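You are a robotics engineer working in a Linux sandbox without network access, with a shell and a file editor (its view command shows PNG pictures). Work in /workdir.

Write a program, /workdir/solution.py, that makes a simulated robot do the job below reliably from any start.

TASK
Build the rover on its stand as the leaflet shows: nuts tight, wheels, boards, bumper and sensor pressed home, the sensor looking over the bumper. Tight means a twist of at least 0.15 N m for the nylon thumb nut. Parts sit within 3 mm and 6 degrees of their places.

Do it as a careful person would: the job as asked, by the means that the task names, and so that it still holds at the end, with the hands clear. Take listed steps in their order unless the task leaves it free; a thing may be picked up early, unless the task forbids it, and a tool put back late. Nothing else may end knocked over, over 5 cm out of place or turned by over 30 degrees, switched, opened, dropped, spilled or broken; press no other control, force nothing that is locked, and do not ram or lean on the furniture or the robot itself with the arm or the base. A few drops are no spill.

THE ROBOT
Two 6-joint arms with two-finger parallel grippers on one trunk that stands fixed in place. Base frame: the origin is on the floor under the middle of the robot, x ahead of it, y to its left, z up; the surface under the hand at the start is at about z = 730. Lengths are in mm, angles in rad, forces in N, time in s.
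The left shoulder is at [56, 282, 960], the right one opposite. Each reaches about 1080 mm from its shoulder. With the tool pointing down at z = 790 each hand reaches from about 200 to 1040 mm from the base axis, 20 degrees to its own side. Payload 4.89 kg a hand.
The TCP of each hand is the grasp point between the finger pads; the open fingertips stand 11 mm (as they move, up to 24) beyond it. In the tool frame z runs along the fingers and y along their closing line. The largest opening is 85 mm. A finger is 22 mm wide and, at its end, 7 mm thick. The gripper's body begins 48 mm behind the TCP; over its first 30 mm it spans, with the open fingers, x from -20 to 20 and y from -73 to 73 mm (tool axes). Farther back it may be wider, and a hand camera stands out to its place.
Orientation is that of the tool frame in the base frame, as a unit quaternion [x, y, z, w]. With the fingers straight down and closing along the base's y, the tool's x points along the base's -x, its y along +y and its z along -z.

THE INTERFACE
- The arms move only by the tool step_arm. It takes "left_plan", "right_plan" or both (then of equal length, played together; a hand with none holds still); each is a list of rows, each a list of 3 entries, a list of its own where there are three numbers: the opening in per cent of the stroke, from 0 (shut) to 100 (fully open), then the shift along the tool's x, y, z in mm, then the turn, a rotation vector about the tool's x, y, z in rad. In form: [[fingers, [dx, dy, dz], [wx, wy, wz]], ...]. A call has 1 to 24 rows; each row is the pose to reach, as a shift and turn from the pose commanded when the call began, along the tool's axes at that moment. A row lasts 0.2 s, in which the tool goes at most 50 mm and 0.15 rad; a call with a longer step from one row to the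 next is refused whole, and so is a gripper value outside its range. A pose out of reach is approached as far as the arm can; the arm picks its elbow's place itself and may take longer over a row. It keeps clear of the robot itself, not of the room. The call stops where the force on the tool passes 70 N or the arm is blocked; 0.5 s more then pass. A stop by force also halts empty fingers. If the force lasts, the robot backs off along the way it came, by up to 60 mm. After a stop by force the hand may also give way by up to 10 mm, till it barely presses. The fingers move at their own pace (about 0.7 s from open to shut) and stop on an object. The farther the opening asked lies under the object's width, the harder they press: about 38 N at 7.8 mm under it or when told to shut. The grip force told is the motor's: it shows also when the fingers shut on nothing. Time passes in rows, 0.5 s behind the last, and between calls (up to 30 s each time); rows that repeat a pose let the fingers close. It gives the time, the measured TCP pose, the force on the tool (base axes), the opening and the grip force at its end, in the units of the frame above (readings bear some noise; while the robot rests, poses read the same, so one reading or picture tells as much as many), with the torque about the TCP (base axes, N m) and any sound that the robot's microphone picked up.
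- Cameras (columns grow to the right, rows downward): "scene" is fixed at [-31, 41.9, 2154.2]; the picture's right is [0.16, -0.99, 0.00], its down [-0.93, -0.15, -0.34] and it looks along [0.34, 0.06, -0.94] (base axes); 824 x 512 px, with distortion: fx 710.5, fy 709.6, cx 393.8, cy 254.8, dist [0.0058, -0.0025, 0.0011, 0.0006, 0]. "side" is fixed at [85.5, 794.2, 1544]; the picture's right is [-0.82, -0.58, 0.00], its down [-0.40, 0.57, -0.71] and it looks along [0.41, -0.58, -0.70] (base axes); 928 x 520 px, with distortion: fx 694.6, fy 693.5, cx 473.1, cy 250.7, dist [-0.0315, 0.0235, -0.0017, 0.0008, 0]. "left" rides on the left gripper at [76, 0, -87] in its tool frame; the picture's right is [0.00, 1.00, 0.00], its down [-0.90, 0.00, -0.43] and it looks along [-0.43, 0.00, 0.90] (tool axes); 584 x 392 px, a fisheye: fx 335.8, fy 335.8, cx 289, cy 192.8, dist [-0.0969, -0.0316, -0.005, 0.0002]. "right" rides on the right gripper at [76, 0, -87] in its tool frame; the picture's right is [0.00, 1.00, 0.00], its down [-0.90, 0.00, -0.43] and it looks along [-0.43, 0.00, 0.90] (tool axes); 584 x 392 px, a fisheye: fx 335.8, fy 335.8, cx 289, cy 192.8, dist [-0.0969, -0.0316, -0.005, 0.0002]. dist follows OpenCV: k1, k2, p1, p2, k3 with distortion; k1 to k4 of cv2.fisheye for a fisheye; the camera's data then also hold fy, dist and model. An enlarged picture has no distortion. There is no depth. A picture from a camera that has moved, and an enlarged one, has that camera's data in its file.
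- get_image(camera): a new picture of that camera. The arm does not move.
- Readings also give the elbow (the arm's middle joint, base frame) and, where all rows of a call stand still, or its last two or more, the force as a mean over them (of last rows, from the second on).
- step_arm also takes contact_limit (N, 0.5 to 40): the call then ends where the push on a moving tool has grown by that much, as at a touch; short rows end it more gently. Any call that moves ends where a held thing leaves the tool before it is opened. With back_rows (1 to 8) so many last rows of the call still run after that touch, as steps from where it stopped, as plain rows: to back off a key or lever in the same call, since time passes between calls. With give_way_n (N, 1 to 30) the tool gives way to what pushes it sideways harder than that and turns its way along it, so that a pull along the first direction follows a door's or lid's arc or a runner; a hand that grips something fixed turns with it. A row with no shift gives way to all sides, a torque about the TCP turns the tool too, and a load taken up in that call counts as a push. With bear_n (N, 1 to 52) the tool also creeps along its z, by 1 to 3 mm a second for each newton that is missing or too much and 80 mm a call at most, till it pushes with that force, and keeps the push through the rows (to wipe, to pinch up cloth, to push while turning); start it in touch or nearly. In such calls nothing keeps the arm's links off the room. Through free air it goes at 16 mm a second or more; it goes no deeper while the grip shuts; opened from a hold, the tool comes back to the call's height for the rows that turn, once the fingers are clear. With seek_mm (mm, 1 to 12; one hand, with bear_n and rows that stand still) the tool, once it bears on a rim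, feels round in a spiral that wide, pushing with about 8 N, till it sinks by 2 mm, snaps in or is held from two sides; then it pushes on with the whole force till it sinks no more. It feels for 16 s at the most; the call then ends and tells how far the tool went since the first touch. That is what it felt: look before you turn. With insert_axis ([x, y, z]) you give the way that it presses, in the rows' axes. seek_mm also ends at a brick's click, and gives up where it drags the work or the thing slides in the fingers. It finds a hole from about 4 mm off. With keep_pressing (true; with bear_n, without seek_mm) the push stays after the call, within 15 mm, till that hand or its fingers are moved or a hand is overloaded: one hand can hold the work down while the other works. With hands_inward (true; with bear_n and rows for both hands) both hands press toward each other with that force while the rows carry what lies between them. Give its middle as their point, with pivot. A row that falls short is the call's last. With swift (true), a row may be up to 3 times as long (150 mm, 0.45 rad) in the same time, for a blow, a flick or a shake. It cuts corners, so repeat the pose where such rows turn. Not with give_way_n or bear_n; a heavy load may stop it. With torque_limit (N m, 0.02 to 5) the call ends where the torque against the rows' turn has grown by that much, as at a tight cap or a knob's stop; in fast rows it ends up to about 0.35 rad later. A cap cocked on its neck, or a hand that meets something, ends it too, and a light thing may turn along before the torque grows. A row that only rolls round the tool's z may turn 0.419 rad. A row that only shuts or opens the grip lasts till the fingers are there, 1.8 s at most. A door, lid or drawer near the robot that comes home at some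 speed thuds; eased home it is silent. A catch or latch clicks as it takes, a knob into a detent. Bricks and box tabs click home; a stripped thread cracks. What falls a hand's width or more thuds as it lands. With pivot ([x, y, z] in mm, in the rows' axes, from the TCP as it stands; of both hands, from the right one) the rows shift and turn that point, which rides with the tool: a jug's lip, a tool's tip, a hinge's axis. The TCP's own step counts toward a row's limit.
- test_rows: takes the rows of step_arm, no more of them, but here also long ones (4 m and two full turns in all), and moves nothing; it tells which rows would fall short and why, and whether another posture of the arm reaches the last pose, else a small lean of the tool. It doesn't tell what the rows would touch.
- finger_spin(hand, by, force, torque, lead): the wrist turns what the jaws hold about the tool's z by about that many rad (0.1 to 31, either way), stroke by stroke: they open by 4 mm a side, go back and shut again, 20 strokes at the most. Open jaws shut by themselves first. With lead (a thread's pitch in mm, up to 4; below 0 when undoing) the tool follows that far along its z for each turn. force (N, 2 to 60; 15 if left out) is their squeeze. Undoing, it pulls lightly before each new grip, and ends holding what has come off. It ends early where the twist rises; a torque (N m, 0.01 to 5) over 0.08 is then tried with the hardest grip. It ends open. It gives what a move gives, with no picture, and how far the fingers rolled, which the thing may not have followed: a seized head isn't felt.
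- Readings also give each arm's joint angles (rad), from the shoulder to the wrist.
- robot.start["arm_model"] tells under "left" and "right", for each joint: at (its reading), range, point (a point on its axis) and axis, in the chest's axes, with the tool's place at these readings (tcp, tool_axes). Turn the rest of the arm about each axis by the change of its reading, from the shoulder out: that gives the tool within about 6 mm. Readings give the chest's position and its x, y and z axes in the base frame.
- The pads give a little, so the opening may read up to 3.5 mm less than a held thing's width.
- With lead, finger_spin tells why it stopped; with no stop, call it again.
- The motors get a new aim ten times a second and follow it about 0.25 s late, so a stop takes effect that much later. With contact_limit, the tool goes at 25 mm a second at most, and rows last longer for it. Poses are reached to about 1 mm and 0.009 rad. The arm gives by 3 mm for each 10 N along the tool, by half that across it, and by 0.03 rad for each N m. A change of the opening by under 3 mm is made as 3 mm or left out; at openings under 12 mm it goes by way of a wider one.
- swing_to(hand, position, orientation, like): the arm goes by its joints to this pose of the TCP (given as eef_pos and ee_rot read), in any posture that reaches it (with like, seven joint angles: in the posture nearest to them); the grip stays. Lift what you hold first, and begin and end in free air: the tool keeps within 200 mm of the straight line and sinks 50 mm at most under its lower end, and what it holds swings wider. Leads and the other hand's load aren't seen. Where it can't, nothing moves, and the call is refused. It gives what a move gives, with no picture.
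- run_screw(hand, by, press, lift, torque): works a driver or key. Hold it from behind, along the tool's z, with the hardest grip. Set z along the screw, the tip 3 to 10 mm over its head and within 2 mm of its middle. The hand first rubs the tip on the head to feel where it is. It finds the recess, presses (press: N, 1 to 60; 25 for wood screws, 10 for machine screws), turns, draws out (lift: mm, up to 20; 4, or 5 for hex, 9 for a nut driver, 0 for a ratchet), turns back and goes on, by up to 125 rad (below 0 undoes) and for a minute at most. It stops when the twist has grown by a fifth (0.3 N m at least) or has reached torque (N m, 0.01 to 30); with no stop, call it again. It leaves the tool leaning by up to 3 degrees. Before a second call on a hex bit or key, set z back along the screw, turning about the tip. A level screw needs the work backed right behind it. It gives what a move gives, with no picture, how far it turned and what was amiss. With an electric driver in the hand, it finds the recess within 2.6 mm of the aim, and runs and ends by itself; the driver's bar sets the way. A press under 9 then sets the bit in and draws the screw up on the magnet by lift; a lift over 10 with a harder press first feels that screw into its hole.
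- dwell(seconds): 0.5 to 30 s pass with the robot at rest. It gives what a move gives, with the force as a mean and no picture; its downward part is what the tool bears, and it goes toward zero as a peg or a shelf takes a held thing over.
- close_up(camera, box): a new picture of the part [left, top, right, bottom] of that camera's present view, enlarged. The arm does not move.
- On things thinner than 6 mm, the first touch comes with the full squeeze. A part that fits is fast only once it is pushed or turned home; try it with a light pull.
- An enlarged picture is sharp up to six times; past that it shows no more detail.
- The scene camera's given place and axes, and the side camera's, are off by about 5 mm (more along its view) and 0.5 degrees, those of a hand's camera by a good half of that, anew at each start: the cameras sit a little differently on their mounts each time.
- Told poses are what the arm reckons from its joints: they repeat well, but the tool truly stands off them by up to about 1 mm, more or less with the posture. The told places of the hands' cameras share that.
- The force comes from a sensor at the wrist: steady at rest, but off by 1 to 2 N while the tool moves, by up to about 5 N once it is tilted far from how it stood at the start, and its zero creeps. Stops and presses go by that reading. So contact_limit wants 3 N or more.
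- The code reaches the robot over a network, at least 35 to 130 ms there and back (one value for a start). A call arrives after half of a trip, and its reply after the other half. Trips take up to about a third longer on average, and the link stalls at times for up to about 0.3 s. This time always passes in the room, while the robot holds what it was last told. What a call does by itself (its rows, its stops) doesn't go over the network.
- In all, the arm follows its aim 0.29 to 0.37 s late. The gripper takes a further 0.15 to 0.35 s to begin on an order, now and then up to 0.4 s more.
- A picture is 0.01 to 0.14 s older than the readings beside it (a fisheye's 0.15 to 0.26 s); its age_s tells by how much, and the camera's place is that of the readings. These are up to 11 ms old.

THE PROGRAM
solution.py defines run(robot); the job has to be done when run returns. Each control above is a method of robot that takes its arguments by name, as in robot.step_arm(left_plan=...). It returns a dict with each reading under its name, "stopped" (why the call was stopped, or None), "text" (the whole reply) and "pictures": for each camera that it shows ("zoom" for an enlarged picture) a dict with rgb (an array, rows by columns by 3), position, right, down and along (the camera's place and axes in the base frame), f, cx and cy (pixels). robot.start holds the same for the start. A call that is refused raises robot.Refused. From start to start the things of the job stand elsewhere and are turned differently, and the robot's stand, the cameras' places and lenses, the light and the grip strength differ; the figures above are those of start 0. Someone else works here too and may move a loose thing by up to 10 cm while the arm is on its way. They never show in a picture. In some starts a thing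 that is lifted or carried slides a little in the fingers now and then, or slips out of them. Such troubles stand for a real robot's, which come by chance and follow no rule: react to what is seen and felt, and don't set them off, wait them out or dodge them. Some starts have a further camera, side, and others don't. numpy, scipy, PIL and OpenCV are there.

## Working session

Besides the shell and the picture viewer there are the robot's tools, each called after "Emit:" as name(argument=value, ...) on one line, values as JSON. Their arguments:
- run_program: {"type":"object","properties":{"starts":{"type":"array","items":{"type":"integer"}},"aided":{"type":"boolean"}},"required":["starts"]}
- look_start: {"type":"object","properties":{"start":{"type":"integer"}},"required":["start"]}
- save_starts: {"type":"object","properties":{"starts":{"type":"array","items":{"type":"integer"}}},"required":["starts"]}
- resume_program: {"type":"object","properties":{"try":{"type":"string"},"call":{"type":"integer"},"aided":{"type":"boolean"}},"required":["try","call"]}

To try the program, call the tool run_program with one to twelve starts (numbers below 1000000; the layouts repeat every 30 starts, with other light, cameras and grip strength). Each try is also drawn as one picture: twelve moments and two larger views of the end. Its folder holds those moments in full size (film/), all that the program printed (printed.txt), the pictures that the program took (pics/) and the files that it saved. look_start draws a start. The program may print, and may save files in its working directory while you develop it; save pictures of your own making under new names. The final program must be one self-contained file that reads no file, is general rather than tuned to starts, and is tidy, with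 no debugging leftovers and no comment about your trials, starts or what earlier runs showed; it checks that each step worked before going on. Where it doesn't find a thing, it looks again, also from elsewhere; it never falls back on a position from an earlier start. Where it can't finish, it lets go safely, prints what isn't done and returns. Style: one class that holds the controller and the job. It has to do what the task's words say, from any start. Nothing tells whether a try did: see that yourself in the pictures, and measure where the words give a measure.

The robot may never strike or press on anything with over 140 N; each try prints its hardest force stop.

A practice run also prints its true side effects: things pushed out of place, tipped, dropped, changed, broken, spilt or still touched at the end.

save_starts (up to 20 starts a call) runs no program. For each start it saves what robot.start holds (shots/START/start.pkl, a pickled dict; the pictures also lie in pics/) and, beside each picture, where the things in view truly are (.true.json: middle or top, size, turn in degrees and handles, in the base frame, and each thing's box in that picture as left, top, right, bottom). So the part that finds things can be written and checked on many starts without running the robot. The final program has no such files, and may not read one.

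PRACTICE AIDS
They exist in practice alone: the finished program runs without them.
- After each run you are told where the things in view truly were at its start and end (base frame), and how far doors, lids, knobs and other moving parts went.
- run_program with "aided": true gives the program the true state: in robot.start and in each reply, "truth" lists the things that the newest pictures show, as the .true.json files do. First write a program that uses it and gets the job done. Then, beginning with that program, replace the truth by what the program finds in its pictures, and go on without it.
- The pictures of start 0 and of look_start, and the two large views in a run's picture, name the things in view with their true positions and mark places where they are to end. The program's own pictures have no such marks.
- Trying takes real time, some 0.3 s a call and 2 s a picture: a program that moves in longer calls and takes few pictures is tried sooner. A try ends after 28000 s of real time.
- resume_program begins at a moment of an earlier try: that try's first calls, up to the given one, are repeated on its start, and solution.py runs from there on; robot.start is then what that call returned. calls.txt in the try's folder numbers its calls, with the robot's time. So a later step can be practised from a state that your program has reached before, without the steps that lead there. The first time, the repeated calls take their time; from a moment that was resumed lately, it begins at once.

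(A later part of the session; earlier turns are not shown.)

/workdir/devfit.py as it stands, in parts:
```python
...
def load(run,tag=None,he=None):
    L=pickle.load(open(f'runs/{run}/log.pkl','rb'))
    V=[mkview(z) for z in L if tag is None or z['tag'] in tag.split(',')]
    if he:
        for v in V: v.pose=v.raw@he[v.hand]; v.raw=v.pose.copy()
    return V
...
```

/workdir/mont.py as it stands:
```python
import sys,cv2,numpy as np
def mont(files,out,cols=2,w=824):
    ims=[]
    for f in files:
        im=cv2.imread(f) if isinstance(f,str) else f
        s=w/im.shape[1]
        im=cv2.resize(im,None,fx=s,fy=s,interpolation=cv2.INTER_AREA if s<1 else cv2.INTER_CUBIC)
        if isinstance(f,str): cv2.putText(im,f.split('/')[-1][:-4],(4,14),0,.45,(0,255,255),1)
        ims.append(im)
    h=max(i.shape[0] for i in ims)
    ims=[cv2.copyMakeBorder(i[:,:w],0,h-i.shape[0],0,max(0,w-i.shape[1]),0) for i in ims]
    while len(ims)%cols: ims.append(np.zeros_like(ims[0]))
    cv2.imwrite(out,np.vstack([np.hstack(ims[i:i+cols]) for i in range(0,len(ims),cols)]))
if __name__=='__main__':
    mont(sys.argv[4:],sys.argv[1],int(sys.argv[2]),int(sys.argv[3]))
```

```bash
cd /workdir; python3 - <<'E'
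import glob,cv2,numpy as np
from mont import mont
mont(['runs/009_start0/pics/016_zoom.png','runs/009_start0/pics/033_zoom.png'],'v/a.png',2,900)
E
```

```text
(no output)
```

View /workdir/v/a.png

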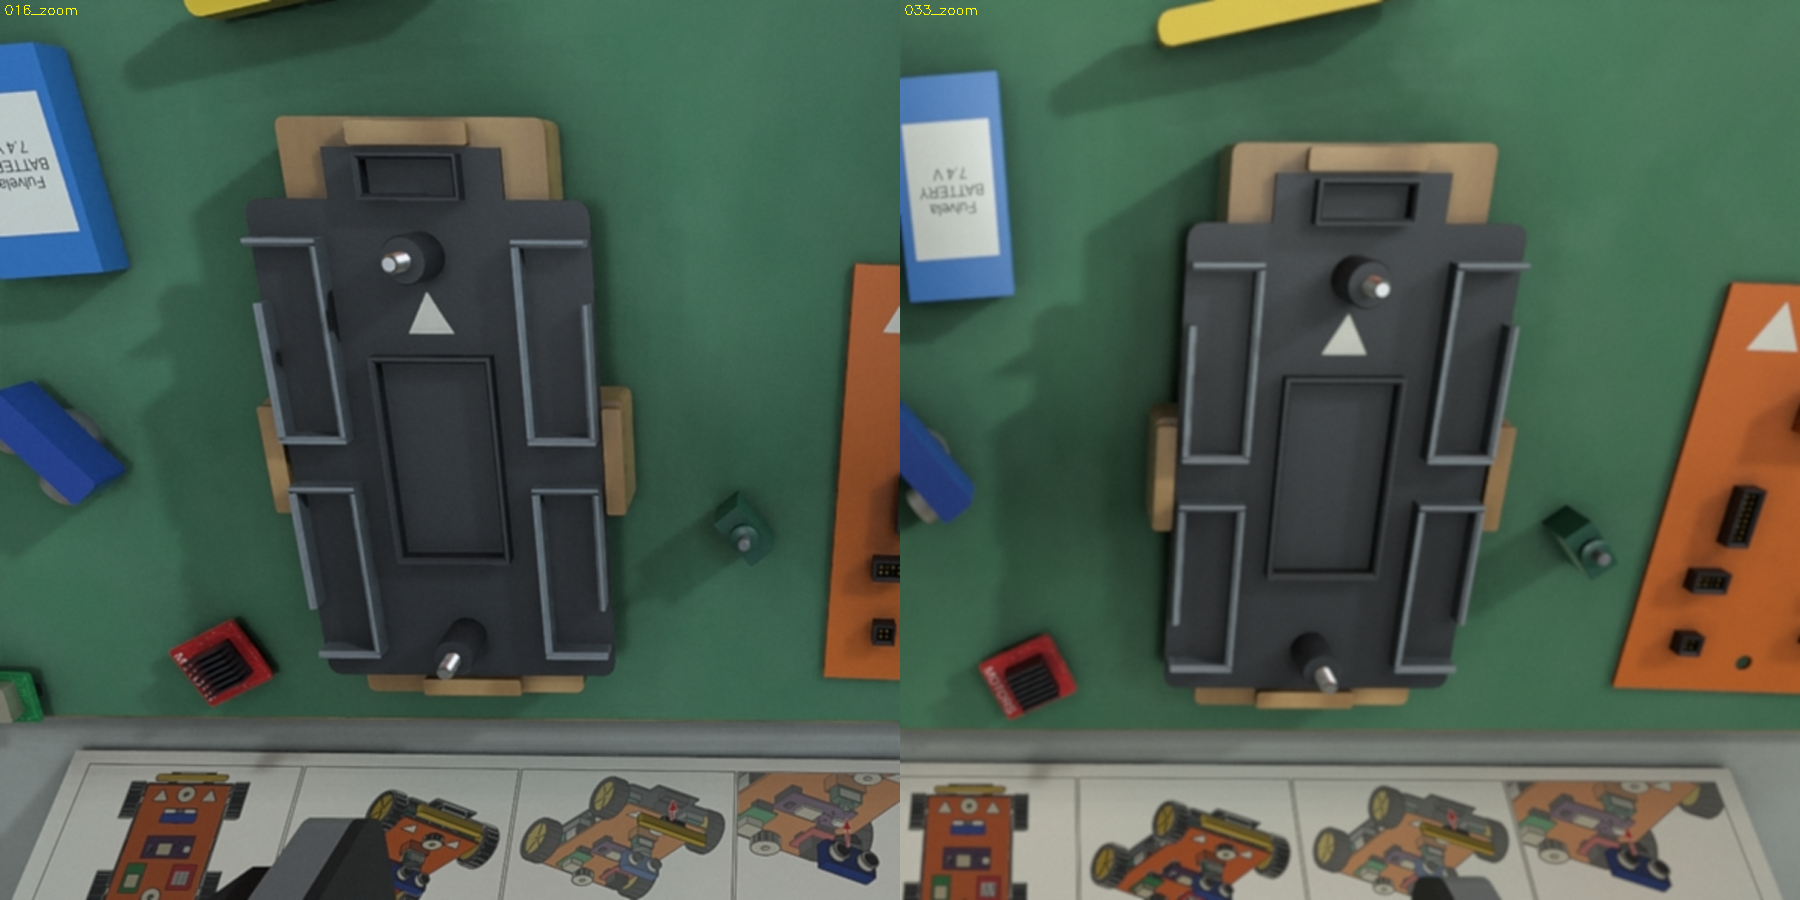

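```bash
cd /workdir; python3 - <<'E'
import glob,cv2,numpy as np,pickle
L=pickle.load(open('runs/009_start0/log.pkl','rb'))
x=[x for x in L if (x.get('tag') if isinstance(x,dict) else x[0])=='leaf'][0]
print(x.keys() if isinstance(x,dict) else [type(i) for i in x])
from mont import mont
mont(['runs/009_start0/pics/020_zoom.png'],'v/a.png',1,1100)
E
```

```text
dict_keys(['position', 'right', 'down', 'along', 'f', 'cx', 'cy', 'age_s', 'rgb', 'tag', 'hand', 'pose', 'box'])
```

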